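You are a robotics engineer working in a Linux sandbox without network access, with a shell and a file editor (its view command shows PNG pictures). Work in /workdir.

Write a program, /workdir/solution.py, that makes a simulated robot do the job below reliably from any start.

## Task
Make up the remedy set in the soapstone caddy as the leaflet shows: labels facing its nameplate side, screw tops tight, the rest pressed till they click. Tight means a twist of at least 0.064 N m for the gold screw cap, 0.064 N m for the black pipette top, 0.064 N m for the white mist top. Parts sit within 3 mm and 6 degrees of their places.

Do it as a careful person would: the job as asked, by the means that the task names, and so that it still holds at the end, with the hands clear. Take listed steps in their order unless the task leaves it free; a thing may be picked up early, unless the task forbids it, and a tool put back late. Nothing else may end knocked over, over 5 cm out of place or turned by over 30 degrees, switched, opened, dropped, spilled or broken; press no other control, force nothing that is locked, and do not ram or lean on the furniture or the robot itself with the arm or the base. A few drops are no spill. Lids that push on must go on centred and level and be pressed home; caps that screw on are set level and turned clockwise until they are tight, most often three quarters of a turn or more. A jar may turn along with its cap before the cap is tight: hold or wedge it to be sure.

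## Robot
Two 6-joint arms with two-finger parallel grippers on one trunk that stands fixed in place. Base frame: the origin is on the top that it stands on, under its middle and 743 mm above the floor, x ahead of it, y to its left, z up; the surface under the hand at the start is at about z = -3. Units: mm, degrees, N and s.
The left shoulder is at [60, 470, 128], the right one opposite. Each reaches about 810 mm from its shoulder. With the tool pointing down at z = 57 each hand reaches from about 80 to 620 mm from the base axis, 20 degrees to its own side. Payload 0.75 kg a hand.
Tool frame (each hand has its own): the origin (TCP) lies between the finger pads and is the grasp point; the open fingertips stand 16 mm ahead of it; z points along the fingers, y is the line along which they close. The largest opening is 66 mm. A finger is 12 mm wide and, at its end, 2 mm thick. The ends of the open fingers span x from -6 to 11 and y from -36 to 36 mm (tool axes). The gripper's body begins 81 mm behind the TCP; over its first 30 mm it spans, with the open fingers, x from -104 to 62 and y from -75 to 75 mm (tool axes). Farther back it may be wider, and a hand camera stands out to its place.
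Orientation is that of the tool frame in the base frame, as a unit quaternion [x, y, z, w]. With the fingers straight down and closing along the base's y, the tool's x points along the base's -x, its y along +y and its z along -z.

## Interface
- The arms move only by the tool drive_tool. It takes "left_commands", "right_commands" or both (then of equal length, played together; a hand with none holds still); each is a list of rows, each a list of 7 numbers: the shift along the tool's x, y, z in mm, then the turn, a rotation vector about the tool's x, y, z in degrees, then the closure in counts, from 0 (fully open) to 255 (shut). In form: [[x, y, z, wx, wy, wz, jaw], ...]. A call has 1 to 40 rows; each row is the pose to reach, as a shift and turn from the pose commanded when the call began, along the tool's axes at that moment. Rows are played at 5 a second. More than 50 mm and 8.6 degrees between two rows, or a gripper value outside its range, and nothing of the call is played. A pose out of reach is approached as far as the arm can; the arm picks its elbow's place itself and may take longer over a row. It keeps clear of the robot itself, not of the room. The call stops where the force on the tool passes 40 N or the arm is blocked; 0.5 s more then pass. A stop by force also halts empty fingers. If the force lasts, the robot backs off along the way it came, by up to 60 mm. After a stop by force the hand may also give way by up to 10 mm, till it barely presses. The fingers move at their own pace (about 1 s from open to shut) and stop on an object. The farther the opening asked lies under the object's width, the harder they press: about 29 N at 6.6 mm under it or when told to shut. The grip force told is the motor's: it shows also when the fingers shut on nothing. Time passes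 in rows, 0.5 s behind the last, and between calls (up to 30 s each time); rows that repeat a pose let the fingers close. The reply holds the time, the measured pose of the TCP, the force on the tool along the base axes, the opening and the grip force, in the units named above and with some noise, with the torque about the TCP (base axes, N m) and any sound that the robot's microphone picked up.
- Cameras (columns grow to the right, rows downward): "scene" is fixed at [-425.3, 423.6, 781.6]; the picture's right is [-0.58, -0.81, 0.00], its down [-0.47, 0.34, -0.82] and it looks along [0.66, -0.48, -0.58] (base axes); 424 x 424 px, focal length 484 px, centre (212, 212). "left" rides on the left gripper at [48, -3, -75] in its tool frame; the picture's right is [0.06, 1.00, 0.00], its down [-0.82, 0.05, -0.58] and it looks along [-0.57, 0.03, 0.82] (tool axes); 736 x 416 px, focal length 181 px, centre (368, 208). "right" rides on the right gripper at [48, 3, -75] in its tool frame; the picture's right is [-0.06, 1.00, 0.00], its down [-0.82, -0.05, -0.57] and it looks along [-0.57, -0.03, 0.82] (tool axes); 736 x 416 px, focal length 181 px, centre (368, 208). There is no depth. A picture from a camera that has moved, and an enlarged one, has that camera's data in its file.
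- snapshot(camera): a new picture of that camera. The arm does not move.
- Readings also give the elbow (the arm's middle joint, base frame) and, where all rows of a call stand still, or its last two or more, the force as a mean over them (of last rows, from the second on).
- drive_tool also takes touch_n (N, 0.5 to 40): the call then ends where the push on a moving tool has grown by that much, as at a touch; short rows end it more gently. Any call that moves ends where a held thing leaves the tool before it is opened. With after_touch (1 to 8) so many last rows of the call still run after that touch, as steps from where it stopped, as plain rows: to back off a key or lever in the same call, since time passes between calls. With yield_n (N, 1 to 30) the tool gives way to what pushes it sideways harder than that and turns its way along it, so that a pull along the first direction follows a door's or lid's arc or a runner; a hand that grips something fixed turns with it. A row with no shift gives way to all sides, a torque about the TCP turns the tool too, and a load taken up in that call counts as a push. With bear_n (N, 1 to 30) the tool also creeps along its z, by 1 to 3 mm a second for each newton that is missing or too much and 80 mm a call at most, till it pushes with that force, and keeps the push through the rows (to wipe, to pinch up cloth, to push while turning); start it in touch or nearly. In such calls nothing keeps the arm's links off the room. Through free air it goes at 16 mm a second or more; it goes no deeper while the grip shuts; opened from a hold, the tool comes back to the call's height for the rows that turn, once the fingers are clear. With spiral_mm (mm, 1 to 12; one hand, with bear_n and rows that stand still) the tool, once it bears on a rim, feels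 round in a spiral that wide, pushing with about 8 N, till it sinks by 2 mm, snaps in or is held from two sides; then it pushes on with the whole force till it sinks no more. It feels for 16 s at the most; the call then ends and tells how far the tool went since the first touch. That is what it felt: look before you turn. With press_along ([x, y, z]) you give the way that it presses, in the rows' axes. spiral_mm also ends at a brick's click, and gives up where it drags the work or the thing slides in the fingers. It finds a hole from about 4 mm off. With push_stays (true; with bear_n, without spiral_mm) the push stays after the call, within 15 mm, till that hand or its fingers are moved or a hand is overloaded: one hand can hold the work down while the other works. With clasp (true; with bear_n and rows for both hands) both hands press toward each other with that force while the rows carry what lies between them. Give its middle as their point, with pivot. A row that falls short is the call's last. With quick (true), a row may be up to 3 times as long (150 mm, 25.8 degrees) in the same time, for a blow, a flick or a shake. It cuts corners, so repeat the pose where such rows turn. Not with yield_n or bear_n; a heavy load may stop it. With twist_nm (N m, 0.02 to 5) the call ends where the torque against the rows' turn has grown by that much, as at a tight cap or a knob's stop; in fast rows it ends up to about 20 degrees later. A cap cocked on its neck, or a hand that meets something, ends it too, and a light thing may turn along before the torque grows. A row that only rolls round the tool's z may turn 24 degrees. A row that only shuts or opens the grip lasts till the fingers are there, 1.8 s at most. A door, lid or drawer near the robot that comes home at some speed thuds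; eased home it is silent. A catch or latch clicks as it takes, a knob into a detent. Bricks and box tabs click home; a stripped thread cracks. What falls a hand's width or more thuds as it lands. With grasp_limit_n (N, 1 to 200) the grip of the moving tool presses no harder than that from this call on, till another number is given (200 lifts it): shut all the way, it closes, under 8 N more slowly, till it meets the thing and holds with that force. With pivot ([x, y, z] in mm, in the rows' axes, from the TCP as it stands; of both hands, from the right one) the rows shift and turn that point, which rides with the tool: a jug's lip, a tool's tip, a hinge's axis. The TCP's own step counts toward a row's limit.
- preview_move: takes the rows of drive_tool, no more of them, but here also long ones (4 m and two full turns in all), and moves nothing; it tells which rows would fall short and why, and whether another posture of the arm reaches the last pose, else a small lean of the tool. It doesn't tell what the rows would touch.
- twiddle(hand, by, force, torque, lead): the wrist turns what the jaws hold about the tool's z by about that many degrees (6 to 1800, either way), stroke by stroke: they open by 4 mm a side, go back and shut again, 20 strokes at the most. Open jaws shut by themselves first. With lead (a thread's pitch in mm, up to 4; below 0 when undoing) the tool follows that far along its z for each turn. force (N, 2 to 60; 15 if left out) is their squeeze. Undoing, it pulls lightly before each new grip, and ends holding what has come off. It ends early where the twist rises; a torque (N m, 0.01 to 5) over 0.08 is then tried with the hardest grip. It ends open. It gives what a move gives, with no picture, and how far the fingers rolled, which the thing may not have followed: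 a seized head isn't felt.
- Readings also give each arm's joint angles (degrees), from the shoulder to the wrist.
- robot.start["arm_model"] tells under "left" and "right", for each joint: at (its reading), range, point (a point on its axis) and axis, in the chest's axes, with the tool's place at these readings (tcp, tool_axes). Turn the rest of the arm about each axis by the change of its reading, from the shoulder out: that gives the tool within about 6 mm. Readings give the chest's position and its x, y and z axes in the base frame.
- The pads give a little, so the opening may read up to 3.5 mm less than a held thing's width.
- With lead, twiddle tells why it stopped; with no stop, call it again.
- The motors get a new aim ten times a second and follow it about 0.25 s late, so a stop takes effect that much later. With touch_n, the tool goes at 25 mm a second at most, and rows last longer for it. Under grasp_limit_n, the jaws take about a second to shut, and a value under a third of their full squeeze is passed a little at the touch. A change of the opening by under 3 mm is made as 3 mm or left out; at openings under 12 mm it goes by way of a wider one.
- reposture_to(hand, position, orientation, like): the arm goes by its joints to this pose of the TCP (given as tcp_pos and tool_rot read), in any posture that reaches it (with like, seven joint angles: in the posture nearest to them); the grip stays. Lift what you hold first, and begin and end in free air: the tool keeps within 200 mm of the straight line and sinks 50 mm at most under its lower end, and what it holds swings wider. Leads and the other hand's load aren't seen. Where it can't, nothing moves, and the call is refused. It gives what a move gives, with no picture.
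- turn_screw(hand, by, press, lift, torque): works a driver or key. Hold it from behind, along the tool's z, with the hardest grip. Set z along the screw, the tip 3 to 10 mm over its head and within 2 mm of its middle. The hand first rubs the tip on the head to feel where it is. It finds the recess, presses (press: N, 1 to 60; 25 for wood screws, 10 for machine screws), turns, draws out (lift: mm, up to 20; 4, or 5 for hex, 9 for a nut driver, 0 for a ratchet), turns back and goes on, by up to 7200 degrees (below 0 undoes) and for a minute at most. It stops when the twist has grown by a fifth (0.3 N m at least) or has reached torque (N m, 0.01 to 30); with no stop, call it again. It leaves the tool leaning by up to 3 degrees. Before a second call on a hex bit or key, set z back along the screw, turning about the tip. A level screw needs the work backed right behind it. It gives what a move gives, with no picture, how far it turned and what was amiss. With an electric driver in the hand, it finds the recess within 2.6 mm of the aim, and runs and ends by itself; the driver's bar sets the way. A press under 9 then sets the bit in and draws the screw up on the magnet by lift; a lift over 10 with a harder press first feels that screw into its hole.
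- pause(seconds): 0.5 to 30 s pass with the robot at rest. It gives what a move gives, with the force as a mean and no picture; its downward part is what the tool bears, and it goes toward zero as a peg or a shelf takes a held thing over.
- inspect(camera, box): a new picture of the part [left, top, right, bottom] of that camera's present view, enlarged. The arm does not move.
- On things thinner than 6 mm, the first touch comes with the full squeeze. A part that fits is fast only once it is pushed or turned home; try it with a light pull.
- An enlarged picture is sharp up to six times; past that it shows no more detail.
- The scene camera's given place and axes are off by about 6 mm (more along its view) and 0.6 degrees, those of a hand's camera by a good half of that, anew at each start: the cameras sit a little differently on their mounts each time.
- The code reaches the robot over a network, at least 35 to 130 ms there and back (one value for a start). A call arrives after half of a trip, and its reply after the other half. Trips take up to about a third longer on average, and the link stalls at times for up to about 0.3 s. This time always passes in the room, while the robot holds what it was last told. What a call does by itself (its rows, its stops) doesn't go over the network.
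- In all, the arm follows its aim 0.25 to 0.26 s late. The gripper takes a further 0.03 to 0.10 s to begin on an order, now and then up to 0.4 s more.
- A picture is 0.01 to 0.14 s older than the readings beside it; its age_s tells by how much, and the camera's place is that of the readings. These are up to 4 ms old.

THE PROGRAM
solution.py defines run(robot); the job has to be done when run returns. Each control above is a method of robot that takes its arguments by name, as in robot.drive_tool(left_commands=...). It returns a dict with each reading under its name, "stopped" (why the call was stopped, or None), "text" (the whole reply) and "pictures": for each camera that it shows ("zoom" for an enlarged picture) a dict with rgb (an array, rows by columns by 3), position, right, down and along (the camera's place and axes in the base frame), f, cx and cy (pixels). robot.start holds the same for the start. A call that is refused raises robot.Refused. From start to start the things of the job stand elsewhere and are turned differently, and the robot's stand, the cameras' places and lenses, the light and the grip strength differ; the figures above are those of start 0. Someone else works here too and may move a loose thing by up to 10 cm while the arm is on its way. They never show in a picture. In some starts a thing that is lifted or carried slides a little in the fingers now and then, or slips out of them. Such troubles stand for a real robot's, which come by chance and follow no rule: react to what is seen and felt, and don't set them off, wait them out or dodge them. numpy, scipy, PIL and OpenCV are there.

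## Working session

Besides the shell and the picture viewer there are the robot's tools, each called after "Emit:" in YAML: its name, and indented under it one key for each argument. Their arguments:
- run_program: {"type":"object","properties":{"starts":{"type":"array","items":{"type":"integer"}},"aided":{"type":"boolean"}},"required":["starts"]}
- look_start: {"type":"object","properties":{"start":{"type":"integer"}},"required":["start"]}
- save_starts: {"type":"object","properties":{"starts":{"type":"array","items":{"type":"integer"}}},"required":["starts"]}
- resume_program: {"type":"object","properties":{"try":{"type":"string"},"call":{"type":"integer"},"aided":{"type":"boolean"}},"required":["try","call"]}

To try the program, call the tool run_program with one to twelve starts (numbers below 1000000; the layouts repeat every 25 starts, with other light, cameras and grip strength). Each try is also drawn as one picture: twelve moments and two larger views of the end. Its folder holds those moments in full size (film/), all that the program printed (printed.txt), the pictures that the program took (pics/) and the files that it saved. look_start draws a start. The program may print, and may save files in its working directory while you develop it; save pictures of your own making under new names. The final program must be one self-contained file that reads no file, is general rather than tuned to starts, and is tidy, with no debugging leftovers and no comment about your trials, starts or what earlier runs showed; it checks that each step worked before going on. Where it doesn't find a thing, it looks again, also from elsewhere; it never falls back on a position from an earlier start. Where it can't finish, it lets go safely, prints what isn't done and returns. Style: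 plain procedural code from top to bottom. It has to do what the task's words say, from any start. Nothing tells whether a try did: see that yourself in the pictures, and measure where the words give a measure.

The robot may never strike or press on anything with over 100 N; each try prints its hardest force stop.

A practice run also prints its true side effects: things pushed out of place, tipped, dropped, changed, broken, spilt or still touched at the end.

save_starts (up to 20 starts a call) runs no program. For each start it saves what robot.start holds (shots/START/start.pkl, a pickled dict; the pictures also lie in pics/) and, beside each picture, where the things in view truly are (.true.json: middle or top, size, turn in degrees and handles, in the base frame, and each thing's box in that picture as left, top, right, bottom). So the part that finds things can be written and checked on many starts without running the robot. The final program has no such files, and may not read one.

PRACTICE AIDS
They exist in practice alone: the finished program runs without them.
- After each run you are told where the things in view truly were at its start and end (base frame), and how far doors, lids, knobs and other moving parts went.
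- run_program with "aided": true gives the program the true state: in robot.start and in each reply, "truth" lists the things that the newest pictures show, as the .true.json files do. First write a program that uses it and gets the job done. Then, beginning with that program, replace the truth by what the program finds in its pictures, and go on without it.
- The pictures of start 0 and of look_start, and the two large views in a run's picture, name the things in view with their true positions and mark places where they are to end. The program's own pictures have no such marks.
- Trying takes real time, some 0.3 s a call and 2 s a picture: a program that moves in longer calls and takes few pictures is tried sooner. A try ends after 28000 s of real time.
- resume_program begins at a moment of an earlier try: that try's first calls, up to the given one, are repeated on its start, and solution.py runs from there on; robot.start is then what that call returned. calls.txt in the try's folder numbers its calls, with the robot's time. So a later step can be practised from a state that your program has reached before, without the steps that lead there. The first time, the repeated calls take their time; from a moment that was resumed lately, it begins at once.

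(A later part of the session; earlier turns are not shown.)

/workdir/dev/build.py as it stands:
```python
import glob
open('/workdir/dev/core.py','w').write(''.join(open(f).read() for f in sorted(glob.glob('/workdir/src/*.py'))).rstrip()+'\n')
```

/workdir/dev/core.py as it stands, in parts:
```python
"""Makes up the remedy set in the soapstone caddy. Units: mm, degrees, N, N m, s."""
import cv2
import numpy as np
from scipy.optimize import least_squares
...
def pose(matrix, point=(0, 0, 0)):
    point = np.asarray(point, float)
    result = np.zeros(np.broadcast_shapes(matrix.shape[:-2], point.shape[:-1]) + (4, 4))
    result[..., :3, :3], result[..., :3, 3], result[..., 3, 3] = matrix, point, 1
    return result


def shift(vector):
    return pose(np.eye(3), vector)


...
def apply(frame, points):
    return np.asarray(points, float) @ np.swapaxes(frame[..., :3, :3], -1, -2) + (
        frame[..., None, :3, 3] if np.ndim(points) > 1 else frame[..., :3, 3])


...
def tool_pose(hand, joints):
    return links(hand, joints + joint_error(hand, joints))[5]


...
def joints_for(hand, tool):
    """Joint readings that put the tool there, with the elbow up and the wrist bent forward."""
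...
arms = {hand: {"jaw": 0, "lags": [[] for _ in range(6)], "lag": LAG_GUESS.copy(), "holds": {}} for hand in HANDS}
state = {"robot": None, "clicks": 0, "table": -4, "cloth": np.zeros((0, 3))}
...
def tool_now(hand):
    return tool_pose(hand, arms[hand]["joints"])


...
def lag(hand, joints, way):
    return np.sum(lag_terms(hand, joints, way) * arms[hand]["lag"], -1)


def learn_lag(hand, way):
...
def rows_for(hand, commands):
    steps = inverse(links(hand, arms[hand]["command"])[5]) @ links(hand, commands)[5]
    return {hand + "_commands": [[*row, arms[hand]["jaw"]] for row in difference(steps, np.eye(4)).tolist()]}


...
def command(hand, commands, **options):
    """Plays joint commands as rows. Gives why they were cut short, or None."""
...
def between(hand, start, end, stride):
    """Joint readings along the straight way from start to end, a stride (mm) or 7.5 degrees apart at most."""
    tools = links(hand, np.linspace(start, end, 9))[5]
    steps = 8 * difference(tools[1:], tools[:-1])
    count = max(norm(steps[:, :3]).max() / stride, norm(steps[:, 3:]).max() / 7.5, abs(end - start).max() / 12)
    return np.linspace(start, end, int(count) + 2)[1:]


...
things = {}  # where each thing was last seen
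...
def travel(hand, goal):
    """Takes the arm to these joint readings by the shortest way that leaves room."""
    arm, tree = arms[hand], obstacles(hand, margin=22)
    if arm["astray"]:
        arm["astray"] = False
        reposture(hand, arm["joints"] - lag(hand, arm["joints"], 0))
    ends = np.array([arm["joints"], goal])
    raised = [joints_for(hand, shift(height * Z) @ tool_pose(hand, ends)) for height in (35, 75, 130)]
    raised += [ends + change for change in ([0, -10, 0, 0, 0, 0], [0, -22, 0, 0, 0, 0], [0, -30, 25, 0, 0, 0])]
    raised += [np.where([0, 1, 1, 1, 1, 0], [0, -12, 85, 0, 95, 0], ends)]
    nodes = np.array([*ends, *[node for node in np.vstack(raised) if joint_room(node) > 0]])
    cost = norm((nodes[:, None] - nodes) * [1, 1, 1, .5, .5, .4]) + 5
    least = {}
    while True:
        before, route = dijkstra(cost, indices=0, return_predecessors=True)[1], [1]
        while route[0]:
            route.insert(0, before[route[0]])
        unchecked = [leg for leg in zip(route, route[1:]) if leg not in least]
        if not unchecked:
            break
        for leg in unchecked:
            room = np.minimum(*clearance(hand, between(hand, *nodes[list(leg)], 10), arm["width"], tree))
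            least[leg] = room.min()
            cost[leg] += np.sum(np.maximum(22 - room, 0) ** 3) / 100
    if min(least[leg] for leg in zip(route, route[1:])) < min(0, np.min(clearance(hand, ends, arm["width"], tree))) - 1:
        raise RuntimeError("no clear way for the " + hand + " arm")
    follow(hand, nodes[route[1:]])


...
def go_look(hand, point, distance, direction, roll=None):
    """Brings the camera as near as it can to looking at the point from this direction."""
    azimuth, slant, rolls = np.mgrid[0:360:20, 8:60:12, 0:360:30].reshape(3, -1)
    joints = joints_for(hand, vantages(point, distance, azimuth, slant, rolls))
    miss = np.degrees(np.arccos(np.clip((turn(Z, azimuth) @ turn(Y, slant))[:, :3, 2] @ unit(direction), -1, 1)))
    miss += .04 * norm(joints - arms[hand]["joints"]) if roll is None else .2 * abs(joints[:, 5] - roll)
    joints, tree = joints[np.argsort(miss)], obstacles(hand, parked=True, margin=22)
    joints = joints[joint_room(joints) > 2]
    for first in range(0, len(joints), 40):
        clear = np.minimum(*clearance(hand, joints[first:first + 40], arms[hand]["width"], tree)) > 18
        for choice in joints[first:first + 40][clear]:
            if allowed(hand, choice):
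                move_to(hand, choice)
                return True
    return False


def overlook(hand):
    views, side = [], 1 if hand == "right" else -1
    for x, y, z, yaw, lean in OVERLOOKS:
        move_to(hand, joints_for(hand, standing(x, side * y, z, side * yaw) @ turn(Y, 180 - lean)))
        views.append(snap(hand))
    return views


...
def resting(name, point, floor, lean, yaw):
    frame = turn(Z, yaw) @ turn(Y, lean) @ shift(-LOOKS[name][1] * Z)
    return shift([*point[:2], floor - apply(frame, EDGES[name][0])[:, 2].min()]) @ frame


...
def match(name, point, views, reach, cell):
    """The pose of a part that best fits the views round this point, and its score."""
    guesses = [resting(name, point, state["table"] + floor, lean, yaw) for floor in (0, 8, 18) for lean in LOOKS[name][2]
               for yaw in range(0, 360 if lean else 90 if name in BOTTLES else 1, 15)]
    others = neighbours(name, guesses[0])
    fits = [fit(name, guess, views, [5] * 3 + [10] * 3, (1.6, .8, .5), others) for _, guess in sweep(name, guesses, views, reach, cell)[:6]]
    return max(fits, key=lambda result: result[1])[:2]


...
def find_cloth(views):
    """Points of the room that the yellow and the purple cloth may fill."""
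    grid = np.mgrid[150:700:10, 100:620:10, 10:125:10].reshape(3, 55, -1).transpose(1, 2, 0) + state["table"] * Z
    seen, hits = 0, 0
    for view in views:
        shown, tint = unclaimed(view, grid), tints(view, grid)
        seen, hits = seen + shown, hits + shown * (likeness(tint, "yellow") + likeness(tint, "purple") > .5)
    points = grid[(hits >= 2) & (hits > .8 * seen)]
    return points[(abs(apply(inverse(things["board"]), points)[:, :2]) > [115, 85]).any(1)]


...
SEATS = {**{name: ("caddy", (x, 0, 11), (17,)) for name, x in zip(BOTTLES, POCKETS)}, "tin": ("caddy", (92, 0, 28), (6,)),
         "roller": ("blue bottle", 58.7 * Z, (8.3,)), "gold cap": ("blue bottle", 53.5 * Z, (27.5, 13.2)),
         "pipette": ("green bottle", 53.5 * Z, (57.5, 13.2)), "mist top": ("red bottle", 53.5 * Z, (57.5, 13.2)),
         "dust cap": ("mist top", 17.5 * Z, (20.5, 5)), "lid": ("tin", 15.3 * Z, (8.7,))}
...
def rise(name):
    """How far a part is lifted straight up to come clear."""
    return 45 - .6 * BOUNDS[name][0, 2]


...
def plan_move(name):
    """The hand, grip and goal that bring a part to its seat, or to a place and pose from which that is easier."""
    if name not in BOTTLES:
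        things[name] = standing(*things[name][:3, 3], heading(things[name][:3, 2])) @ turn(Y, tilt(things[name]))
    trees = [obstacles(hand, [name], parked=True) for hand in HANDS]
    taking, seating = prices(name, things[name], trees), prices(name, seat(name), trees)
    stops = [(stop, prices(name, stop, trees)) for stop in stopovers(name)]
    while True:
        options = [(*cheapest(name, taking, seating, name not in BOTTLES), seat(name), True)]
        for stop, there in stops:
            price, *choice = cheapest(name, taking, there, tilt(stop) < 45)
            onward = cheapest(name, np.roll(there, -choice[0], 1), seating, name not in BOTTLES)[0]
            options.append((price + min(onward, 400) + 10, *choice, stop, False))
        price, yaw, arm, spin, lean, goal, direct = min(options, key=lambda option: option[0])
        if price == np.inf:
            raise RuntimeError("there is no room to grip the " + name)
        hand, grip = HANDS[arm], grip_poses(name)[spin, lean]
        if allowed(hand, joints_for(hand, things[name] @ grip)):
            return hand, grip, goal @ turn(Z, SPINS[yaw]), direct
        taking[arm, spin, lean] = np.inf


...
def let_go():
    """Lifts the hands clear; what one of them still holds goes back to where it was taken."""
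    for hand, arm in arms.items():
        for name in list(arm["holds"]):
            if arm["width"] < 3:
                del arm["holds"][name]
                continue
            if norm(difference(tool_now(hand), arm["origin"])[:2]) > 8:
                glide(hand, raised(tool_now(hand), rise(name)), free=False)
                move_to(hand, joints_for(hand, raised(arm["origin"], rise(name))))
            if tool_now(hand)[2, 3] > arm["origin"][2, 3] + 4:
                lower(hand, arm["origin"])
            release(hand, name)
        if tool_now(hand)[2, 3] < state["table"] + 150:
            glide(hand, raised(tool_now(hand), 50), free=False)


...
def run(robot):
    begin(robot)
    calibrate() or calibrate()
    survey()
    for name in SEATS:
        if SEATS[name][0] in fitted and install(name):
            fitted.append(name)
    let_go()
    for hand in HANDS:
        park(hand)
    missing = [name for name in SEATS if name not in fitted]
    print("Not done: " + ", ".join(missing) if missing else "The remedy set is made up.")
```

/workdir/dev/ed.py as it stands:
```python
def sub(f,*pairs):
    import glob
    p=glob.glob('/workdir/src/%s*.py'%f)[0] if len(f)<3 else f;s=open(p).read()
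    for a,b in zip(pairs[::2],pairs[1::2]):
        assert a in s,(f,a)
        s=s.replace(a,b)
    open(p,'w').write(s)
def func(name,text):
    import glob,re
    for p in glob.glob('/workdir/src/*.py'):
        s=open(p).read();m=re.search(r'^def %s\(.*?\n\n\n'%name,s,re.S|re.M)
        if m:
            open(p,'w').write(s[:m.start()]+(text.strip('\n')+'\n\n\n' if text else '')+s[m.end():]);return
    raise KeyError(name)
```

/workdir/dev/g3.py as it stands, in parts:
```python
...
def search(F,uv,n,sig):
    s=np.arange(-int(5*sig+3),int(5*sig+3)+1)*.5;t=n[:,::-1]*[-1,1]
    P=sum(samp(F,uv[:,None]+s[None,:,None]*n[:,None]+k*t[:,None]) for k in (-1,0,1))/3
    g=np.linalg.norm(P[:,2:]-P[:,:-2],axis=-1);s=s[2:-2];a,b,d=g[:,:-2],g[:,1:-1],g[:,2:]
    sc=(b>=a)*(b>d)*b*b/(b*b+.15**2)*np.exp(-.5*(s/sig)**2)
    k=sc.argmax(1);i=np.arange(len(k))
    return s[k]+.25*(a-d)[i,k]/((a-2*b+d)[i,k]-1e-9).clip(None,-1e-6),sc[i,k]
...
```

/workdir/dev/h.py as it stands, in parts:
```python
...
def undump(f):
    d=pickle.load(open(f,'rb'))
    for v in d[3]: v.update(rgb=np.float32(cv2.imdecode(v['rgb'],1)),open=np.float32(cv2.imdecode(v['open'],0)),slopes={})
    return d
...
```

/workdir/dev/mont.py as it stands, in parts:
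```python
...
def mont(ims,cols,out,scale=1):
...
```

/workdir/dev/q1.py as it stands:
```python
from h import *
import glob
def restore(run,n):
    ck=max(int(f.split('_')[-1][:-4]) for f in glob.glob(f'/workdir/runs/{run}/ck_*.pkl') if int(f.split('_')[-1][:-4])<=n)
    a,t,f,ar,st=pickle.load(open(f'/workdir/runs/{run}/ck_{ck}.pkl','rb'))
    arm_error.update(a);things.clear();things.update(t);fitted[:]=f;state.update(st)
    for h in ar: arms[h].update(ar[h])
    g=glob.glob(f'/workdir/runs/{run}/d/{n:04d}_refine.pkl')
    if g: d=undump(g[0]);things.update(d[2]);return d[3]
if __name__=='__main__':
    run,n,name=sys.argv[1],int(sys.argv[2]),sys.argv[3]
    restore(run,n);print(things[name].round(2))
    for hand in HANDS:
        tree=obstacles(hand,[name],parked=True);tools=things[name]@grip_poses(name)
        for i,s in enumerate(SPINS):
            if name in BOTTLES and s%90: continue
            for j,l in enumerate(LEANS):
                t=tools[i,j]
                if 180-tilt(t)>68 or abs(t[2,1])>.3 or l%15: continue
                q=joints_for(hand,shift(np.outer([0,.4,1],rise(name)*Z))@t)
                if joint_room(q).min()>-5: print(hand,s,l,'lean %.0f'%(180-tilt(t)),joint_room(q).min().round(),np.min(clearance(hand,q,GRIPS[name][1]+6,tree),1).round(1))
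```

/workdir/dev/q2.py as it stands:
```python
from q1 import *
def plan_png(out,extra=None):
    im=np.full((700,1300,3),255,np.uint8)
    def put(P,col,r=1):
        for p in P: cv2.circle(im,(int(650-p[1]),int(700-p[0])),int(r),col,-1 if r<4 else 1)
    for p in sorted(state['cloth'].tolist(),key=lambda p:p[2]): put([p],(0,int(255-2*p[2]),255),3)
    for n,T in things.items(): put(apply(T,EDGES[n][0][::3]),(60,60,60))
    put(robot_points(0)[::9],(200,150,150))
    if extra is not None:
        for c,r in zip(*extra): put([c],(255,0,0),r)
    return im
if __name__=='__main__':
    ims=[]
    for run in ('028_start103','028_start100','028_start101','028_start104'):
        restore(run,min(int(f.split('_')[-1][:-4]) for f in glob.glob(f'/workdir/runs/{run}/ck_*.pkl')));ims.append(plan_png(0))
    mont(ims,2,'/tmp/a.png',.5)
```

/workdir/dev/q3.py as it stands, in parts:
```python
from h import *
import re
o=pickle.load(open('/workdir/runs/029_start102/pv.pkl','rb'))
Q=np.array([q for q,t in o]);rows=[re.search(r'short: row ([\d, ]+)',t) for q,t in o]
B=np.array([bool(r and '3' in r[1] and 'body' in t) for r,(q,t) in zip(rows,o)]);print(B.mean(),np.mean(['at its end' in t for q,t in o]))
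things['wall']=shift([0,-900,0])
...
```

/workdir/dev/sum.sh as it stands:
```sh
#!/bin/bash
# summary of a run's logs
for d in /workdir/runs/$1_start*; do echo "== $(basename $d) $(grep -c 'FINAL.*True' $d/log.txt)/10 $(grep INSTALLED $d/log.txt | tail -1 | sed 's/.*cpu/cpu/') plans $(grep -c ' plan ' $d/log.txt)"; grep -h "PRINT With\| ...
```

```bash
cd /workdir/dev; cat > /tmp/e.py <<'E'
from ed import *
sub('a','import cv2\n','import re\n\nimport cv2\n')
func('allowed','''
def barred(hand, commands):
    """Asks the robot which of these joint commands it would stop short of. Gives their indices."""
    rows = re.search(r"fall short: rows? ([\\d, ]+)", state["robot"].preview_move(**rows_for(hand, commands))["text"])
    return [int(row) - 1 for row in re.findall(r"\\d+", rows[1])] if rows else []


def allowed(hand, tool, heights):
    """Whether the robot lets the tool be at these heights over a pose."""
    goals = joints_for(hand, shift(np.outer(heights, Z)) @ tool)
    lead = np.linspace(arms[hand]["command"], goals[0], 6)[1:] - [0, 15, 0, 0, 0, 0]
    return max(barred(hand, np.vstack([lead, goals])), default=0) < len(lead)
''')
func('follow','''
def commands_through(hand, waypoints, stride):
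    """Commands that lead the joints through waypoints, allowing for sag and friction, and the leg that each belongs to."""
    commands, legs = [arms[hand]["command"]], []
    for leg, (start, end) in enumerate(zip([arms[hand]["joints"], *waypoints], waypoints)):
        way = np.sign(end - start) * (abs(end - start) > .03)
        commands.extend(between(hand, commands[-1], start - lag(hand, start, way), 45))
        path = between(hand, start, end, stride)
        commands.extend(path - lag(hand, path, way))
        legs += [leg] * (len(commands) - 1 - len(legs))
    return np.array(commands[1:]), legs


def follow(hand, waypoints, stride=40, free=True):
    """Drives through waypoints. A move that ends free of touch teaches how the joints lag."""
    arm, commands = arms[hand], commands_through(hand, waypoints, stride)[0]
    start, end = [arm["joints"], *waypoints][-2:]
    trouble = command(hand, [*commands, commands[-1], commands[-1]])
    if trouble:
        raise RuntimeError(trouble)
    if free and abs(arm["joints"] - end).max() < 1.5:
        way = np.sign(end - start)
        learn_lag(hand, way * ((arm["joints"] - start) * way > .5))
''')
sub('f','''        if not unchecked:
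            break
        for leg in unchecked:
''','''        if not unchecked:
            commands, legs = commands_through(hand, nodes[route[1:]], 40)
            skip = len(commands) // 41 + 1
            refused = barred(hand, commands[::skip][:40])
            if not refused or cost[route[:-1], route[1:]].max() > 1e8:
                break
            cost[route[legs[skip * refused[0]]], route[legs[skip * refused[0]] + 1]] = 1e9
        for leg in unchecked:
''','''    if min(least[leg]''','''    if refused or min(least[leg]''','[0, -30, 25, 0, 0, 0])]','[0, -30, 25, 0, 0, 0], [0, 0, -22, 0, 0, 0])]')
sub('g','if allowed(hand, choice):','if allowed(hand, tool_pose(hand, choice), (20, -5)):',
'''10:125:10].reshape(3, 55, -1)''','''10:71:10].reshape(3, -1, 7)''',
'''    points = grid[(hits >= 2) & (hits > .8 * seen)]''','''    points = grid[np.logical_and.accumulate((hits >= 2) & (hits > .8 * seen), 1)]''')
sub('i','if allowed(hand, joints_for(hand, things[name] @ grip)):','if allowed(hand, things[name] @ grip, (rise(name) + 8, rise(name) / 2, -4)):')
E
python3 - < /tmp/e.py && python3 build.py; cat > q4.py <<'E'
from q2 import *
ims=[]
for run in ('028_start103','028_start100','028_start101','028_start104'):
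    restore(run,min(int(f.split('_')[-1][:-4]) for f in glob.glob(f'/workdir/runs/{run}/ck_*.pkl')))
    V=undump(sorted(glob.glob(f'/workdir/runs/{run}/d/*overlook.pkl'))[0])[3]
    state['cloth']=find_cloth(V);ims.append(plan_png(0)[:,:650])
    if run.endswith('103'): W=V
mont(ims+[np.uint8(cv2.resize(v['rgb'][:,:,::-1],(650,367))) for v in W[:4]],4,'/tmp/a.png',.5)
E
python3 q4.py
```

```text
(no output)
```

View /tmp/a.png

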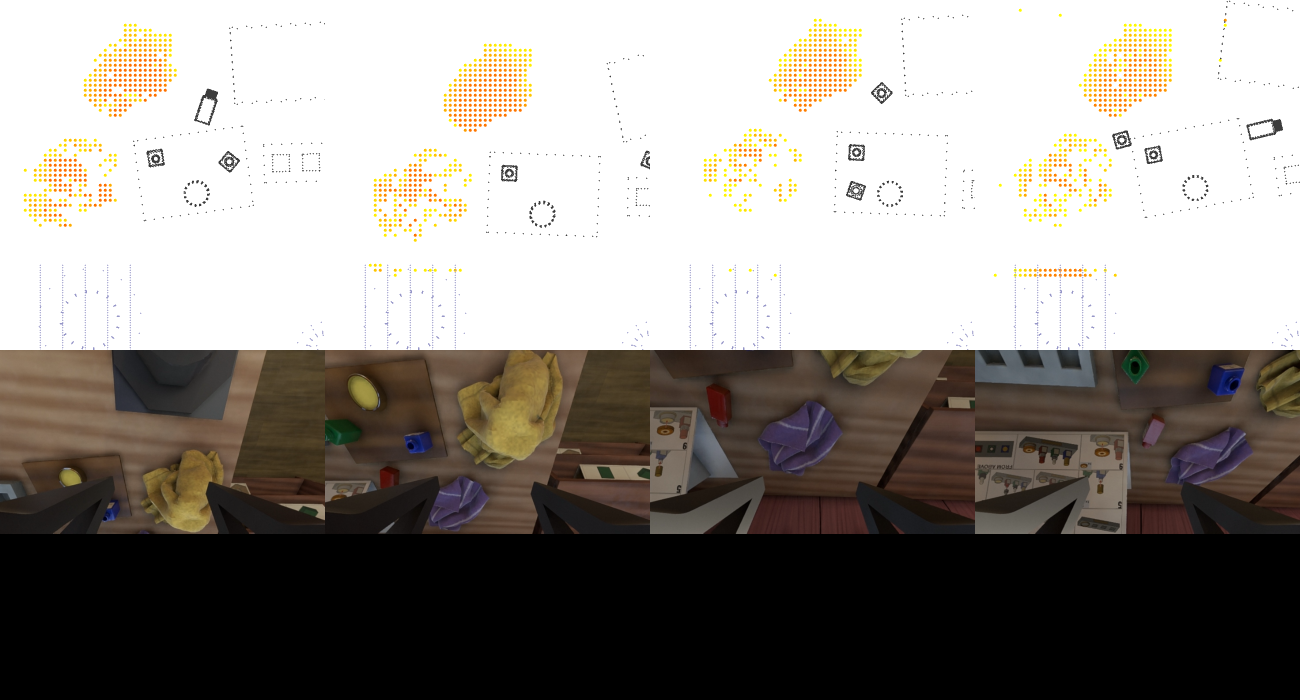

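```bash
cd /workdir/dev; cat > /tmp/e.py <<'E'
from ed import *
sub('g','''grid[np.logical_and.accumulate((hits >= 2) & (hits > .8 * seen), 1)]''','''grid[(hits >= 2) & (hits > .8 * seen)]''','150:700:10, 100','200:700:10, 100','for floor in (0, 8, 18)','for floor in (0, 8, 18, 28)')
sub('l','''                del arm["holds"][name]
''','''                things[name] = resting(name, apply(tool_now(hand), arm["holds"].pop(name)[:3, 3]), state["table"], 0, 0)
''','if SEATS[name][0] in fitted and install','if SEATS[name][0] in fitted and (name != "gold cap" or "roller" in fitted) and install')
E
python3 - < /tmp/e.py && python3 build.py; python3 -c "import h"; cat ../solution.py; : > /tmp/mon.txt
```

```text
import sys; sys.path.insert(0,'/workdir/dev')
from h import *
def run(robot):
    full(robot)
```

Emit:
run_program:
  starts: [105,106,107,108,109,110,111,112,113,114]
  aided: true

```text
start 105: the program ran to its end; ended at 9 s after 6 calls; force stops 0; side effects: none; picture: runs/030_start105/film.png
truly, at the start (base frame, mm): soapstone caddy middle [349.0, -56.0, 15.0], turned -93.0 degrees; blue square bottle middle [382.0, 287.0, 39.0], turned -92.0 degrees; green square bottle middle [465.0, 271.0, 31.0], turned 88.0 degrees; red square bottle middle [446.0, -70.0, 31.0], turned 113.0 degrees; open balm tin middle [300.0, 220.0, 18.0], turned -92.0 degrees; roller ball insert middle [396.0, -525.0, 5.0], turned -114.0 degrees; gold screw cap middle [514.0, -375.0, 10.0], turned -66.0 degrees; black pipette top middle [247.0, -420.0, 14.0], turned -44.0 degrees; white mist top middle [397.0, -351.0, 57.0], turned -88.0 degrees; red dust cap middle [449.0, -188.0, 11.0], turned -18.0 degrees; orange tin lid middle [269.0, -298.0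, 11.0], turned -14.0 degrees; cap holder middle [355.0, -352.0, 29.0], turned -88.0 degrees; bottle board middle [339.0, 219.0, 2.0], turned -92.0 degrees; leaflet middle [605.0, -29.0, 130.0], turned -85.0 degrees; purple cloth middle [558.0, 340.0, 16.0], its own corners [[587.0, 381.0, 0.0], [631.0, 259.0, -2.0], [546.0, 364.0, 38.0], [513.0, 438.0, -2.0]], 27% lying open
truly, at the end (base frame, mm): soapstone caddy middle [349.0, -56.0, 15.0], turned -93.0 degrees; blue square bottle middle [382.0, 287.0, 39.0], turned -92.0 degrees; green square bottle middle [465.0, 271.0, 31.0], turned 88.0 degrees; red square bottle middle [446.0, -70.0, 31.0], turned 113.0 degrees; open balm tin middle [300.0, 220.0, 18.0], turned -92.0 degrees; roller ball insert middle [396.0, -525.0, 5.0], turned -114.0 degrees; gold screw cap middle [514.0, -375.0, 10.0], turned -66.0 degrees; black pipette top middle [247.0, -420.0, 14.0], turned -44.0 degrees; white mist top middle [397.0, -351.0, 57.0], turned -88.0 degrees; red dust cap middle [449.0, -188.0, 11.0], turned -18.0 degrees; orange tin lid middle [269.0, -298.0, 11.0], turned -14.0 degrees; yellow t-shirt middle [327.0, 472.0, 32.0], its own corners (two of the hem, then the upper outer ends) [[266.0, 468.0, -1.0], [323.0, 475.0, -1.0], [363.0, 380.0, -1.0], [281.0, 541.0, -1.0]], the middle of its top edge [410.0, 461.0, -1.0], 19% lying open; bottle board middle [339.0, 219.0, 2.0], turned -92.0 degrees; leaflet middle [605.0, -29.0, 130.0], turned -85.0 degrees; cap holder middle [355.0, -352.0, 29.0], turned -88.0 degrees; purple cloth middle [558.0, 340.0, 16.0], its own corners [[587.0, 381.0, 0.0], [631.0, 259.0, -2.0], [546.0, 364.0, 38.0], [513.0, 438.0, -2.0]], 27% lying open

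start 106: the program ran to its end; ended at 8 s after 6 calls; force stops 0; side effects: none; picture: runs/030_start106/film.png
truly, at the start (base frame, mm): soapstone caddy middle [337.0, -99.0, 12.0], turned -78.0 degrees; blue square bottle middle [328.0, 271.0, 37.0], turned -82.0 degrees; green square bottle middle [345.0, 55.0, 27.0], turned 81.0 degrees; red square bottle middle [273.0, 337.0, 29.0], turned -131.0 degrees; open balm tin middle [258.0, 191.0, 15.0], turned -82.0 degrees; roller ball insert middle [187.0, -243.0, 3.0], turned 98.0 degrees; gold screw cap middle [348.0, -442.0, 16.0], turned 44.0 degrees; black pipette top middle [256.0, -168.0, 8.0], turned 1.0 degrees; white mist top middle [377.0, -358.0, 54.0], turned -86.0 degrees; red dust cap middle [308.0, -297.0, 16.0], turned -52.0 degrees; orange tin lid middle [203.0, -146.0, 1.0], turned 75.0 degrees; cap holder middle [335.0, -361.0, 26.0], turned -86.0 degrees; leaflet middle [558.0, -37.0, 128.0], turned -93.0 degrees; bottle board middle [298.0, 196.0, -1.0], turned -82.0 degrees
truly, at the end (base frame, mm): soapstone caddy middle [337.0, -99.0, 12.0], turned -78.0 degrees; blue square bottle middle [328.0, 271.0, 37.0], turned -82.0 degrees; green square bottle middle [345.0, 55.0, 27.0], turned 81.0 degrees; red square bottle middle [273.0, 337.0, 29.0], turned -131.0 degrees; open balm tin middle [258.0, 191.0, 15.0], turned -82.0 degrees; gold screw cap middle [348.0, -442.0, 16.0], turned 44.0 degrees; black pipette top middle [256.0, -168.0, 8.0], turned 1.0 degrees; white mist top middle [377.0, -358.0, 54.0], turned -86.0 degrees; red dust cap middle [308.0, -297.0, 16.0], turned -52.0 degrees; orange tin lid middle [203.0, -146.0, 1.0], turned 75.0 degrees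; yellow t-shirt middle [274.0, 462.0, 30.0], its own corners (two of the hem, then the upper outer ends) [[214.0, 455.0, -3.0], [270.0, 464.0, -3.0], [315.0, 371.0, -4.0], [226.0, 529.0, -4.0]], the middle of its top edge [358.0, 453.0, -3.0], 19% lying open; leaflet middle [558.0, -37.0, 128.0], turned -93.0 degrees; bottle board middle [298.0, 196.0, -1.0], turned -82.0 degrees; purple cloth middle [511.0, 339.0, 13.0], its own corners [[538.0, 380.0, -2.0], [587.0, 261.0, -4.0], [498.0, 362.0, 36.0], [462.0, 435.0, -4.0]], 27% lying open; cap holder middle [335.0, -361.0, 26.0], turned -86.0 degrees

start 107: the program ran to its end; ended at 9 s after 6 calls; force stops 0; side effects: none; picture: runs/030_start107/film.png
truly, at the start (base frame, mm): soapstone caddy middle [312.0, -54.0, 12.0], turned -89.0 degrees; blue square bottle middle [347.0, 283.0, 36.0], turned -84.0 degrees; green square bottle middle [393.0, 35.0, 28.0], turned 46.0 degrees; red square bottle middle [428.0, -80.0, 28.0], turned -72.0 degrees; open balm tin middle [274.0, 206.0, 15.0], turned -84.0 degrees; roller ball insert middle [395.0, -205.0, 2.0], turned -14.0 degrees; gold screw cap middle [372.0, -417.0, 15.0], turned 56.0 degrees; black pipette top middle [209.0, -461.0, 12.0], turned -76.0 degrees; white mist top middle [396.0, -363.0, 54.0], turned -87.0 degrees; red dust cap middle [369.0, -226.0, 7.0], turned 3.0 degrees; leaflet middle [578.0, -31.0, 127.0], turned -81.0 degrees; bottle board middle [314.0, 210.0, -1.0], turned -84.0 degrees; cap holder middle [354.0, -365.0, 26.0], turned -87.0 degrees; purple cloth middle [527.0, 346.0, 12.0], its own corners [[555.0, 387.0, -3.0], [601.0, 267.0, -5.0], [514.0, 370.0, 35.0], [480.0, 444.0, -5.0]], 27%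 lying open
truly, at the end (base frame, mm): soapstone caddy middle [312.0, -54.0, 12.0], turned -89.0 degrees; blue square bottle middle [347.0, 283.0, 36.0], turned -84.0 degrees; green square bottle middle [393.0, 35.0, 28.0], turned 46.0 degrees; red square bottle middle [428.0, -80.0, 28.0], turned -72.0 degrees; open balm tin middle [274.0, 206.0, 15.0], turned -84.0 degrees; roller ball insert middle [395.0, -205.0, 2.0], turned -14.0 degrees; gold screw cap middle [372.0, -417.0, 15.0], turned 56.0 degrees; black pipette top middle [209.0, -461.0, 12.0], turned -76.0 degrees; white mist top middle [396.0, -363.0, 54.0], turned -87.0 degrees; red dust cap middle [369.0, -226.0, 7.0], turned 3.0 degrees; yellow t-shirt middle [293.0, 474.0, 29.0], its own corners (two of the hem, then the upper outer ends) [[232.0, 469.0, -4.0], [289.0, 477.0, -4.0], [332.0, 383.0, -4.0], [246.0, 542.0, -4.0]], the middle of its top edge [377.0, 464.0, -4.0], 19% lying open; bottle board middle [314.0, 210.0, -1.0], turned -84.0 degrees; leaflet middle [578.0, -31.0, 127.0], turned -81.0 degrees; purple cloth middle [527.0, 346.0, 12.0], its own corners [[555.0, 387.0, -3.0], [601.0, 267.0, -5.0], [514.0, 370.0, 35.0], [480.0, 444.0, -5.0]], 27% lying open; cap holder middle [354.0, -365.0, 26.0], turned -87.0 degrees

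start 108: the program ran to its end; ended at 8 s after 6 calls; force stops 0; side effects: none; picture: runs/030_start108/film.png
truly, at the start (base frame, mm): soapstone caddy middle [362.0, -47.0, 8.0], turned -103.0 degrees; blue square bottle middle [341.0, 303.0, 32.0], turned -73.0 degrees; green square bottle middle [345.0, 148.0, 32.0], turned -14.0 degrees; red square bottle middle [433.0, 325.0, 6.0], turned 108.0 degrees; open balm tin middle [284.0, 213.0, 11.0], turned -73.0 degrees; roller ball insert middle [324.0, -416.0, 6.0], turned 117.0 degrees; gold screw cap middle [470.0, -194.0, 3.0], turned -115.0 degrees; black pipette top middle [209.0, -115.0, 7.0], turned 175.0 degrees; white mist top middle [420.0, -315.0, 50.0], turned -75.0 degrees; red dust cap middle [197.0, -276.0, 4.0], turned 137.0 degrees; orange tin lid middle [402.0, -431.0, 5.0], turned -25.0 degrees; bottle board middle [323.0, 224.0, -5.0], turned -73.0 degrees; leaflet middle [569.0, -29.0, 123.0], turned -84.0 degrees; cap holder middle [379.0, -326.0, 22.0], turned -75.0 degrees; purple cloth middle [515.0, 384.0, 8.0], its own corners [[541.0, 427.0, -7.0], [595.0, 310.0, -9.0], [492.0, 404.0, 34.0], [463.0, 479.0, -9.0]], 27% lying open
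truly, at the end (base frame, mm): soapstone caddy middle [362.0, -47.0, 8.0], turned -103.0 degrees; blue square bottle middle [341.0, 303.0, 32.0], turned -73.0 degrees; green square bottle middle [345.0, 148.0, 32.0], turned -14.0 degrees; red square bottle middle [433.0, 325.0, 6.0], turned 108.0 degrees; open balm tin middle [284.0, 213.0, 11.0], turned -73.0 degrees; roller ball insert middle [324.0, -416.0, 6.0], turned 117.0 degrees; gold screw cap middle [470.0, -194.0, 3.0], turned -115.0 degrees; black pipette top middle [209.0, -115.0, 7.0], turned 175.0 degrees; white mist top middle [420.0, -315.0, 50.0], turned -75.0 degrees; red dust cap middle [197.0, -276.0, 4.0], turned 137.0 degrees; orange tin lid middle [402.0, -431.0, 5.0], turned -25.0 degrees; yellow t-shirt middle [274.0, 497.0, 25.0], its own corners (two of the hem, then the upper outer ends) [[213.0, 487.0, -8.0], [270.0, 499.0, -8.0], [318.0, 408.0, -8.0], [222.0, 562.0, -8.0]], the middle of its top edge [358.0, 492.0, -8.0], 19% lying open; bottle board middle [323.0, 224.0, -5.0], turned -73.0 degrees; leaflet middle [569.0, -29.0, 123.0], turned -84.0 degrees; purple cloth middle [515.0, 384.0, 8.0], its own corners [[541.0, 427.0, -7.0], [595.0, 310.0, -9.0], [492.0, 404.0, 34.0], [463.0, 479.0, -9.0]], 27% lying open; cap holder middle [379.0, -326.0, 22.0], turned -75.0 degrees

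start 109: the program ran to its end; ended at 7 s after 6 calls; force stops 0; side effects: none; picture: runs/030_start109/film.png
truly, at the start (base frame, mm): soapstone caddy middle [310.0, -79.0, 15.0], turned -110.0 degrees; blue square bottle middle [347.0, 294.0, 40.0], turned -83.0 degrees; green square bottle middle [316.0, 155.0, 40.0], turned 157.0 degrees; red square bottle middle [183.0, 268.0, 13.0], turned 114.0 degrees; open balm tin middle [277.0, 215.0, 18.0], turned -83.0 degrees; roller ball insert middle [306.0, -518.0, 6.0], turned -13.0 degrees; gold screw cap middle [358.0, -537.0, 11.0], turned -81.0 degrees; black pipette top middle [301.0, -295.0, 31.0], turned 102.0 degrees; white mist top middle [394.0, -341.0, 57.0], turned -89.0 degrees; red dust cap middle [232.0, -440.0, 11.0], turned 95.0 degrees; orange tin lid middle [314.0, -277.0, 12.0], turned -89.0 degrees; yellow t-shirt middle [294.0, 480.0, 33.0], its own corners (two of the hem, then the upper outer ends) [[233.0, 473.0, 0.0], [290.0, 482.0, 0.0], [333.0, 389.0, -1.0], [246.0, 547.0, -1.0]], the middle of its top edge [378.0, 470.0, 0.0], 19% lying open; cap holder middle [352.0, -342.0, 29.0], turned -89.0 degrees; purple cloth middle [529.0, 354.0, 16.0], its own corners [[557.0, 395.0, 1.0], [604.0, 275.0, -1.0], [516.0, 377.0, 39.0], [482.0, 451.0, -1.0]], 27% lying open; bottle board middle [317.0, 220.0, 2.0], turned -83.0 degrees
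truly, at the end (base frame, mm): soapstone caddy middle [310.0, -79.0, 15.0], turned -110.0 degrees; blue square bottle middle [347.0, 294.0, 40.0], turned -83.0 degrees; green square bottle middle [316.0, 155.0, 40.0], turned 157.0 degrees; red square bottle middle [183.0, 268.0, 13.0], turned 114.0 degrees; open balm tin middle [277.0, 215.0, 18.0], turned -83.0 degrees; roller ball insert middle [306.0, -518.0, 6.0], turned -13.0 degrees; gold screw cap middle [358.0, -537.0, 11.0], turned -81.0 degrees; black pipette top middle [301.0, -295.0, 31.0], turned 102.0 degrees; white mist top middle [394.0, -341.0, 57.0], turned -89.0 degrees; red dust cap middle [232.0, -440.0, 11.0], turned 95.0 degrees; orange tin lid middle [314.0, -277.0, 12.0], turned -89.0 degrees; yellow t-shirt middle [294.0, 480.0, 33.0], its own corners (two of the hem, then the upper outer ends) [[233.0, 473.0, 0.0], [290.0, 482.0, 0.0], [333.0, 389.0, -1.0], [246.0, 547.0, -1.0]], the middle of its top edge [378.0, 470.0, 0.0], 19% lying open; bottle board middle [317.0, 220.0, 2.0], turned -83.0 degrees; purple cloth middle [529.0, 354.0, 16.0], its own corners [[557.0, 395.0, 1.0], [604.0, 275.0, -1.0], [516.0, 377.0, 39.0], [482.0, 451.0, -1.0]], 27% lying open; leaflet middle [601.0, -55.0, 131.0], turned -78.0 degrees; cap holder middle [352.0, -342.0, 29.0], turned -89.0 degrees

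start 110: the program ran to its end; ended at 8 s after 6 calls; force stops 0; side effects: none; picture: runs/030_start110/film.png
truly, at the start (base frame, mm): soapstone caddy middle [301.0, -110.0, 10.0], turned -89.0 degrees; blue square bottle middle [348.0, 229.0, 35.0], turned -90.0 degrees; green square bottle middle [463.0, 112.0, 27.0], turned -160.0 degrees; red square bottle middle [431.0, -13.0, 27.0], turned 169.0 degrees; open balm tin middle [269.0, 158.0, 13.0], turned -90.0 degrees; roller ball insert middle [411.0, -270.0, 1.0], turned 24.0 degrees; gold screw cap middle [205.0, -144.0, 6.0], turned -65.0 degrees; black pipette top middle [427.0, -418.0, 6.0], turned 59.0 degrees; white mist top middle [355.0, -401.0, 52.0], turned -90.0 degrees; red dust cap middle [215.0, -251.0, 6.0], turned 133.0 degrees; orange tin lid middle [268.0, -571.0, -1.0], turned 88.0 degrees; yellow t-shirt middle [305.0, 424.0, 28.0], its own corners (two of the hem, then the upper outer ends) [[244.0, 421.0, -5.0], [301.0, 426.0, -5.0], [340.0, 331.0, -6.0], [261.0, 494.0, -6.0]], the middle of its top edge [388.0, 410.0, -5.0], 19% lying open; cap holder middle [313.0, -402.0, 24.0], turned -90.0 degrees; purple cloth middle [533.0, 286.0, 11.0], its own corners [[563.0, 326.0, -4.0], [604.0, 203.0, -6.0], [522.0, 310.0, 34.0], [491.0, 385.0, -6.0]], 27% lying open; leaflet middle [568.0, -150.0, 126.0], turned -90.0 degrees; bottle board middle [309.0, 158.0, -3.0], turned -90.0 degrees
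truly, at the end (base frame, mm): soapstone caddy middle [301.0, -110.0, 10.0], turned -89.0 degrees; blue square bottle middle [348.0, 229.0, 35.0], turned -90.0 degrees; green square bottle middle [463.0, 112.0, 27.0], turned -160.0 degrees; red square bottle middle [431.0, -13.0, 27.0], turned 169.0 degrees; open balm tin middle [269.0, 158.0, 13.0], turned -90.0 degrees; roller ball insert middle [411.0, -270.0, 1.0], turned 24.0 degrees; gold screw cap middle [205.0, -144.0, 6.0], turned -65.0 degrees; black pipette top middle [427.0, -418.0, 6.0], turned 59.0 degrees; white mist top middle [355.0, -401.0, 52.0], turned -90.0 degrees; red dust cap middle [215.0, -251.0, 6.0], turned 133.0 degrees; orange tin lid middle [268.0, -571.0, -1.0], turned 88.0 degrees; yellow t-shirt middle [305.0, 424.0, 28.0], its own corners (two of the hem, then the upper outer ends) [[244.0, 421.0, -5.0], [301.0, 426.0, -5.0], [340.0, 331.0, -6.0], [261.0, 494.0, -6.0]], the middle of its top edge [388.0, 410.0, -5.0], 19% lying open; leaflet middle [568.0, -150.0, 126.0], turned -90.0 degrees; bottle board middle [309.0, 158.0, -3.0], turned -90.0 degrees; purple cloth middle [533.0, 286.0, 11.0], its own corners [[563.0, 326.0, -4.0], [604.0, 203.0, -6.0], [522.0, 310.0, 34.0], [491.0, 385.0, -6.0]], 27% lying open; cap holder middle [313.0, -402.0, 24.0], turned -90.0 degrees

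start 111: the program ran to its end; ended at 8 s after 6 calls; force stops 0; side effects: none; picture: runs/030_start111/film.png
truly, at the start (base frame, mm): soapstone caddy middle [284.0, -56.0, 13.0], turned -98.0 degrees; blue square bottle middle [354.0, 316.0, 38.0], turned -93.0 degrees; green square bottle middle [285.0, 409.0, 16.0], turned 154.0 degrees; red square bottle middle [422.0, 200.0, 11.0], turned 126.0 degrees; open balm tin middle [270.0, 250.0, 16.0], turned -93.0 degrees; roller ball insert middle [483.0, -329.0, 4.0], turned -51.0 degrees; gold screw cap middle [516.0, -358.0, 9.0], turned 137.0 degrees; black pipette top middle [221.0, -418.0, 9.0], turned 120.0 degrees; white mist top middle [375.0, -324.0, 55.0], turned -88.0 degrees; red dust cap middle [385.0, -45.0, 9.0], turned 119.0 degrees; orange tin lid middle [209.0, -259.0, 2.0], turned 111.0 degrees; cap holder middle [333.0, -326.0, 27.0], turned -88.0 degrees; leaflet middle [598.0, -54.0, 129.0], turned -85.0 degrees; bottle board middle [310.0, 248.0, 0.0], turned -93.0 degrees; purple cloth middle [531.0, 368.0, 14.0], its own corners [[559.0, 409.0, -1.0], [604.0, 288.0, -3.0], [518.0, 392.0, 37.0], [485.0, 466.0, -3.0]], 27% lying open
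truly, at the end (base frame, mm): soapstone caddy middle [284.0, -56.0, 13.0], turned -98.0 degrees; blue square bottle middle [354.0, 316.0, 38.0], turned -93.0 degrees; green square bottle middle [285.0, 409.0, 16.0], turned 154.0 degrees; red square bottle middle [422.0, 200.0, 11.0], turned 126.0 degrees; open balm tin middle [270.0, 250.0, 16.0], turned -93.0 degrees; roller ball insert middle [483.0, -329.0, 4.0], turned -51.0 degrees; gold screw cap middle [516.0, -358.0, 9.0], turned 137.0 degrees; black pipette top middle [221.0, -418.0, 9.0], turned 120.0 degrees; white mist top middle [375.0, -324.0, 55.0], turned -88.0 degrees; red dust cap middle [385.0, -45.0, 9.0], turned 119.0 degrees; orange tin lid middle [209.0, -259.0, 2.0], turned 111.0 degrees; yellow t-shirt middle [298.0, 499.0, 30.0], its own corners (two of the hem, then the upper outer ends) [[237.0, 494.0, -2.0], [294.0, 502.0, -2.0], [335.0, 407.0, -3.0], [252.0, 567.0, -3.0]], the middle of its top edge [382.0, 488.0, -2.0], 19% lying open; bottle board middle [310.0, 248.0, 0.0], turned -93.0 degrees; cap holder middle [333.0, -326.0, 27.0], turned -88.0 degrees; leaflet middle [598.0, -54.0, 129.0], turned -85.0 degrees; purple cloth middle [531.0, 368.0, 14.0], its own corners [[559.0, 409.0, -1.0], [604.0, 288.0, -3.0], [518.0, 392.0, 37.0], [485.0, 466.0, -3.0]], 27% lying open

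start 112: the program ran to its end; ended at 7 s after 6 calls; force stops 0; side effects: none; picture: runs/030_start112/film.png
truly, at the start (base frame, mm): soapstone caddy middle [286.0, -95.0, 12.0], turned -106.0 degrees; blue square bottle middle [351.0, 263.0, 37.0], turned -91.0 degrees; green square bottle middle [424.0, 157.0, 29.0], turned 135.0 degrees; red square bottle middle [398.0, 53.0, 29.0], turned 163.0 degrees; open balm tin middle [269.0, 195.0, 15.0], turned -91.0 degrees; roller ball insert middle [190.0, -360.0, 3.0], turned 39.0 degrees; gold screw cap middle [292.0, -431.0, 15.0], turned 138.0 degrees; black pipette top middle [420.0, -442.0, 8.0], turned 142.0 degrees; white mist top middle [341.0, -357.0, 54.0], turned -91.0 degrees; red dust cap middle [328.0, -559.0, 8.0], turned -65.0 degrees; orange tin lid middle [401.0, -504.0, 1.0], turned -174.0 degrees; yellow t-shirt middle [314.0, 459.0, 30.0], its own corners (two of the hem, then the upper outer ends) [[253.0, 458.0, -3.0], [310.0, 462.0, -4.0], [345.0, 365.0, -4.0], [272.0, 531.0, -4.0]], the middle of its top edge [396.0, 443.0, -3.0], 19% lying open; cap holder middle [299.0, -356.0, 26.0], turned -91.0 degrees; purple cloth middle [538.0, 315.0, 13.0], its own corners [[568.0, 354.0, -3.0], [606.0, 230.0, -4.0], [527.0, 339.0, 35.0], [498.0, 415.0, -4.0]], 27% lying open; bottle board middle [309.0, 194.0, -1.0], turned -91.0 degrees; leaflet middle [563.0, -112.0, 128.0], turned -96.0 degrees
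truly, at the end (base frame, mm): soapstone caddy middle [286.0, -95.0, 12.0], turned -106.0 degrees; blue square bottle middle [351.0, 263.0, 37.0], turned -91.0 degrees; green square bottle middle [424.0, 157.0, 29.0], turned 135.0 degrees; red square bottle middle [398.0, 53.0, 29.0], turned 163.0 degrees; open balm tin middle [269.0, 195.0, 15.0], turned -91.0 degrees; roller ball insert middle [190.0, -360.0, 3.0], turned 39.0 degrees; gold screw cap middle [292.0, -431.0, 15.0], turned 138.0 degrees; black pipette top middle [420.0, -442.0, 8.0], turned 142.0 degrees; white mist top middle [341.0, -357.0, 54.0], turned -91.0 degrees; red dust cap middle [328.0, -559.0, 8.0], turned -65.0 degrees; orange tin lid middle [401.0, -504.0, 1.0], turned -174.0 degrees; yellow t-shirt middle [314.0, 459.0, 30.0], its own corners (two of the hem, then the upper outer ends) [[253.0, 458.0, -3.0], [310.0, 462.0, -4.0], [345.0, 365.0, -4.0], [272.0, 531.0, -4.0]], the middle of its top edge [396.0, 443.0, -3.0], 19% lying open; leaflet middle [563.0, -112.0, 128.0], turned -96.0 degrees; bottle board middle [309.0, 194.0, -1.0], turned -91.0 degrees; cap holder middle [299.0, -356.0, 26.0], turned -91.0 degrees; purple cloth middle [538.0, 315.0, 13.0], its own corners [[568.0, 354.0, -3.0], [606.0, 230.0, -4.0], [527.0, 339.0, 35.0], [498.0, 415.0, -4.0]], 27% lying open

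start 113: the program ran to its end; ended at 8 s after 6 calls; force stops 0; side effects: none; picture: runs/030_start113/film.png
truly, at the start (base frame, mm): soapstone caddy middle [345.0, -132.0, 15.0], turned -92.0 degrees; blue square bottle middle [403.0, 255.0, 40.0], turned -92.0 degrees; green square bottle middle [370.0, 36.0, 13.0], turned -151.0 degrees; red square bottle middle [432.0, 88.0, 40.0], turned 14.0 degrees; open balm tin middle [321.0, 188.0, 18.0], turned -92.0 degrees; roller ball insert middle [239.0, -542.0, 6.0], turned 49.0 degrees; gold screw cap middle [290.0, -539.0, 10.0], turned 109.0 degrees; black pipette top middle [247.0, -144.0, 11.0], turned 56.0 degrees; white mist top middle [360.0, -391.0, 57.0], turned -93.0 degrees; red dust cap middle [431.0, -442.0, 11.0], turned -48.0 degrees; orange tin lid middle [132.0, -190.0, 4.0], turned -127.0 degrees; yellow t-shirt middle [363.0, 436.0, 33.0], its own corners (two of the hem, then the upper outer ends) [[302.0, 437.0, 0.0], [359.0, 439.0, 0.0], [391.0, 341.0, -1.0], [323.0, 508.0, -1.0]], the middle of its top edge [445.0, 417.0, 0.0], 19% lying open; purple cloth middle [582.0, 284.0, 16.0], its own corners [[614.0, 321.0, 1.0], [647.0, 197.0, -1.0], [571.0, 308.0, 38.0], [546.0, 386.0, -1.0]], 27% lying open; cap holder middle [318.0, -388.0, 29.0], turned -93.0 degrees; bottle board middle [361.0, 187.0, 2.0], turned -92.0 degrees; leaflet middle [589.0, -146.0, 131.0], turned -104.0 degrees
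truly, at the end (base frame, mm): soapstone caddy middle [345.0, -132.0, 15.0], turned -92.0 degrees; blue square bottle middle [403.0, 255.0, 40.0], turned -92.0 degrees; green square bottle middle [370.0, 36.0, 13.0], turned -151.0 degrees; red square bottle middle [432.0, 88.0, 40.0], turned 14.0 degrees; open balm tin middle [321.0, 188.0, 18.0], turned -92.0 degrees; roller ball insert middle [239.0, -542.0, 6.0], turned 49.0 degrees; gold screw cap middle [290.0, -539.0, 10.0], turned 109.0 degrees; black pipette top middle [247.0, -144.0, 11.0], turned 56.0 degrees; white mist top middle [360.0, -391.0, 57.0], turned -93.0 degrees; red dust cap middle [431.0, -442.0, 11.0], turned -48.0 degrees; orange tin lid middle [132.0, -190.0, 4.0], turned -127.0 degrees; yellow t-shirt middle [363.0, 436.0, 33.0], its own corners (two of the hem, then the upper outer ends) [[302.0, 437.0, 0.0], [359.0, 439.0, 0.0], [391.0, 341.0, -1.0], [323.0, 508.0, -1.0]], the middle of its top edge [445.0, 417.0, 0.0], 19% lying open; leaflet middle [589.0, -146.0, 131.0], turned -104.0 degrees; bottle board middle [361.0, 187.0, 2.0], turned -92.0 degrees; cap holder middle [318.0, -388.0, 29.0], turned -93.0 degrees; purple cloth middle [582.0, 284.0, 16.0], its own corners [[614.0, 321.0, 1.0], [647.0, 197.0, -1.0], [571.0, 308.0, 38.0], [546.0, 386.0, -1.0]], 27% lying open

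start 114: the program ran to its end; ended at 7 s after 6 calls; force stops 0; side effects: none; picture: runs/030_start114/film.png
truly, at the start (base frame, mm): soapstone caddy middle [308.0, -105.0, 15.0], turned -93.0 degrees; blue square bottle middle [415.0, 232.0, 40.0], turned -90.0 degrees; green square bottle middle [430.0, -11.0, 32.0], turned -105.0 degrees; red square bottle middle [255.0, 269.0, 13.0], turned 167.0 degrees; open balm tin middle [335.0, 162.0, 18.0], turned -90.0 degrees; roller ball insert middle [215.0, -383.0, 6.0], turned -123.0 degrees; gold screw cap middle [457.0, -378.0, 11.0], turned -142.0 degrees; black pipette top middle [352.0, -446.0, 31.0], turned 163.0 degrees; white mist top middle [351.0, -380.0, 57.0], turned -97.0 degrees; red dust cap middle [118.0, -184.0, 11.0], turned 27.0 degrees; orange tin lid middle [376.0, -552.0, 4.0], turned 154.0 degrees; yellow t-shirt middle [405.0, 445.0, 33.0], its own corners (two of the hem, then the upper outer ends) [[344.0, 449.0, 0.0], [401.0, 448.0, 0.0], [427.0, 348.0, -1.0], [370.0, 520.0, -1.0]], the middle of its top edge [485.0, 421.0, 0.0], 19% lying open; cap holder middle [309.0, -375.0, 29.0], turned -97.0 degrees; purple cloth middle [614.0, 279.0, 16.0], its own corners [[648.0, 315.0, 1.0], [673.0, 189.0, -1.0], [605.0, 305.0, 39.0], [584.0, 383.0, -1.0]], 27% lying open; leaflet middle [562.0, -137.0, 131.0], turned -98.0 degrees; bottle board middle [375.0, 162.0, 2.0], turned -90.0 degrees
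truly, at the end (base frame, mm): soapstone caddy middle [308.0, -105.0, 15.0], turned -93.0 degrees; blue square bottle middle [415.0, 232.0, 40.0], turned -90.0 degrees; green square bottle middle [430.0, -11.0, 32.0], turned -105.0 degrees; red square bottle middle [255.0, 269.0, 13.0], turned 167.0 degrees; open balm tin middle [335.0, 162.0, 18.0], turned -90.0 degrees; roller ball insert middle [215.0, -383.0, 6.0], turned -123.0 degrees; gold screw cap middle [457.0, -378.0, 11.0], turned -142.0 degrees; black pipette top middle [352.0, -446.0, 31.0], turned 163.0 degrees; white mist top middle [351.0, -380.0, 57.0], turned -97.0 degrees; red dust cap middle [118.0, -184.0, 11.0], turned 27.0 degrees; orange tin lid middle [376.0, -552.0, 4.0], turned 154.0 degrees; yellow t-shirt middle [405.0, 445.0, 33.0], its own corners (two of the hem, then the upper outer ends) [[344.0, 449.0, 0.0], [401.0, 448.0, 0.0], [427.0, 348.0, -1.0], [370.0, 520.0, -1.0]], the middle of its top edge [485.0, 421.0, 0.0], 19% lying open; leaflet middle [562.0, -137.0, 131.0], turned -98.0 degrees; bottle board middle [375.0, 162.0, 2.0], turned -90.0 degrees; cap holder middle [309.0, -375.0, 29.0], turned -97.0 degrees
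```

```bash
cd /workdir; tr -d '\0' < /tmp/mon.txt | sort -k2 -n | tail -1; dev/sum.sh 030
```

```text
05:08:16 676 15 0.23
== 030_start105 0/10  plans 0
6 CRASH Traceback (most recent call last):
== 030_start106 0/10  plans 0
6 CRASH Traceback (most recent call last):
== 030_start107 0/10  plans 0
6 CRASH Traceback (most recent call last):
== 030_start108 0/10  plans 0
6 CRASH Traceback (most recent call last):
== 030_start109 0/10  plans 0
6 CRASH Traceback (most recent call last):
== 030_start110 0/10  plans 0
6 CRASH Traceback (most recent call last):
== 030_start111 0/10  plans 0
6 CRASH Traceback (most recent call last):
== 030_start112 0/10  plans 0
6 CRASH Traceback (most recent call last):
== 030_start113 0/10  plans 0
6 CRASH Traceback (most recent call last):
== 030_start114 0/10  plans 0
6 CRASH Traceback (most recent call last):
```

```bash
cd /workdir; grep -B5 -m1 FINAL runs/030_start105/log.txt | cut -c1-200; sed -n 1,8p runs/030_start105/calls.txt
```

```text
  File "/workdir/dev/h.py", line 27, in g
    if post: post(r,*a,**k)
             ~~~~^^^^^^^^^^
TypeError: hook.<locals>.<lambda>() takes 3 positional arguments but 4 were given

6 FINAL blue bottle False (array([-344.3,   15. ,   24. ]), 1.0, 0)
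1 1.6 s reposture_to
2 4.0 s reposture_to
3 4.2 s preview_move
4 8.0 s drive_tool
5 8.1 s inspect
6 8.8 s preview_move
```

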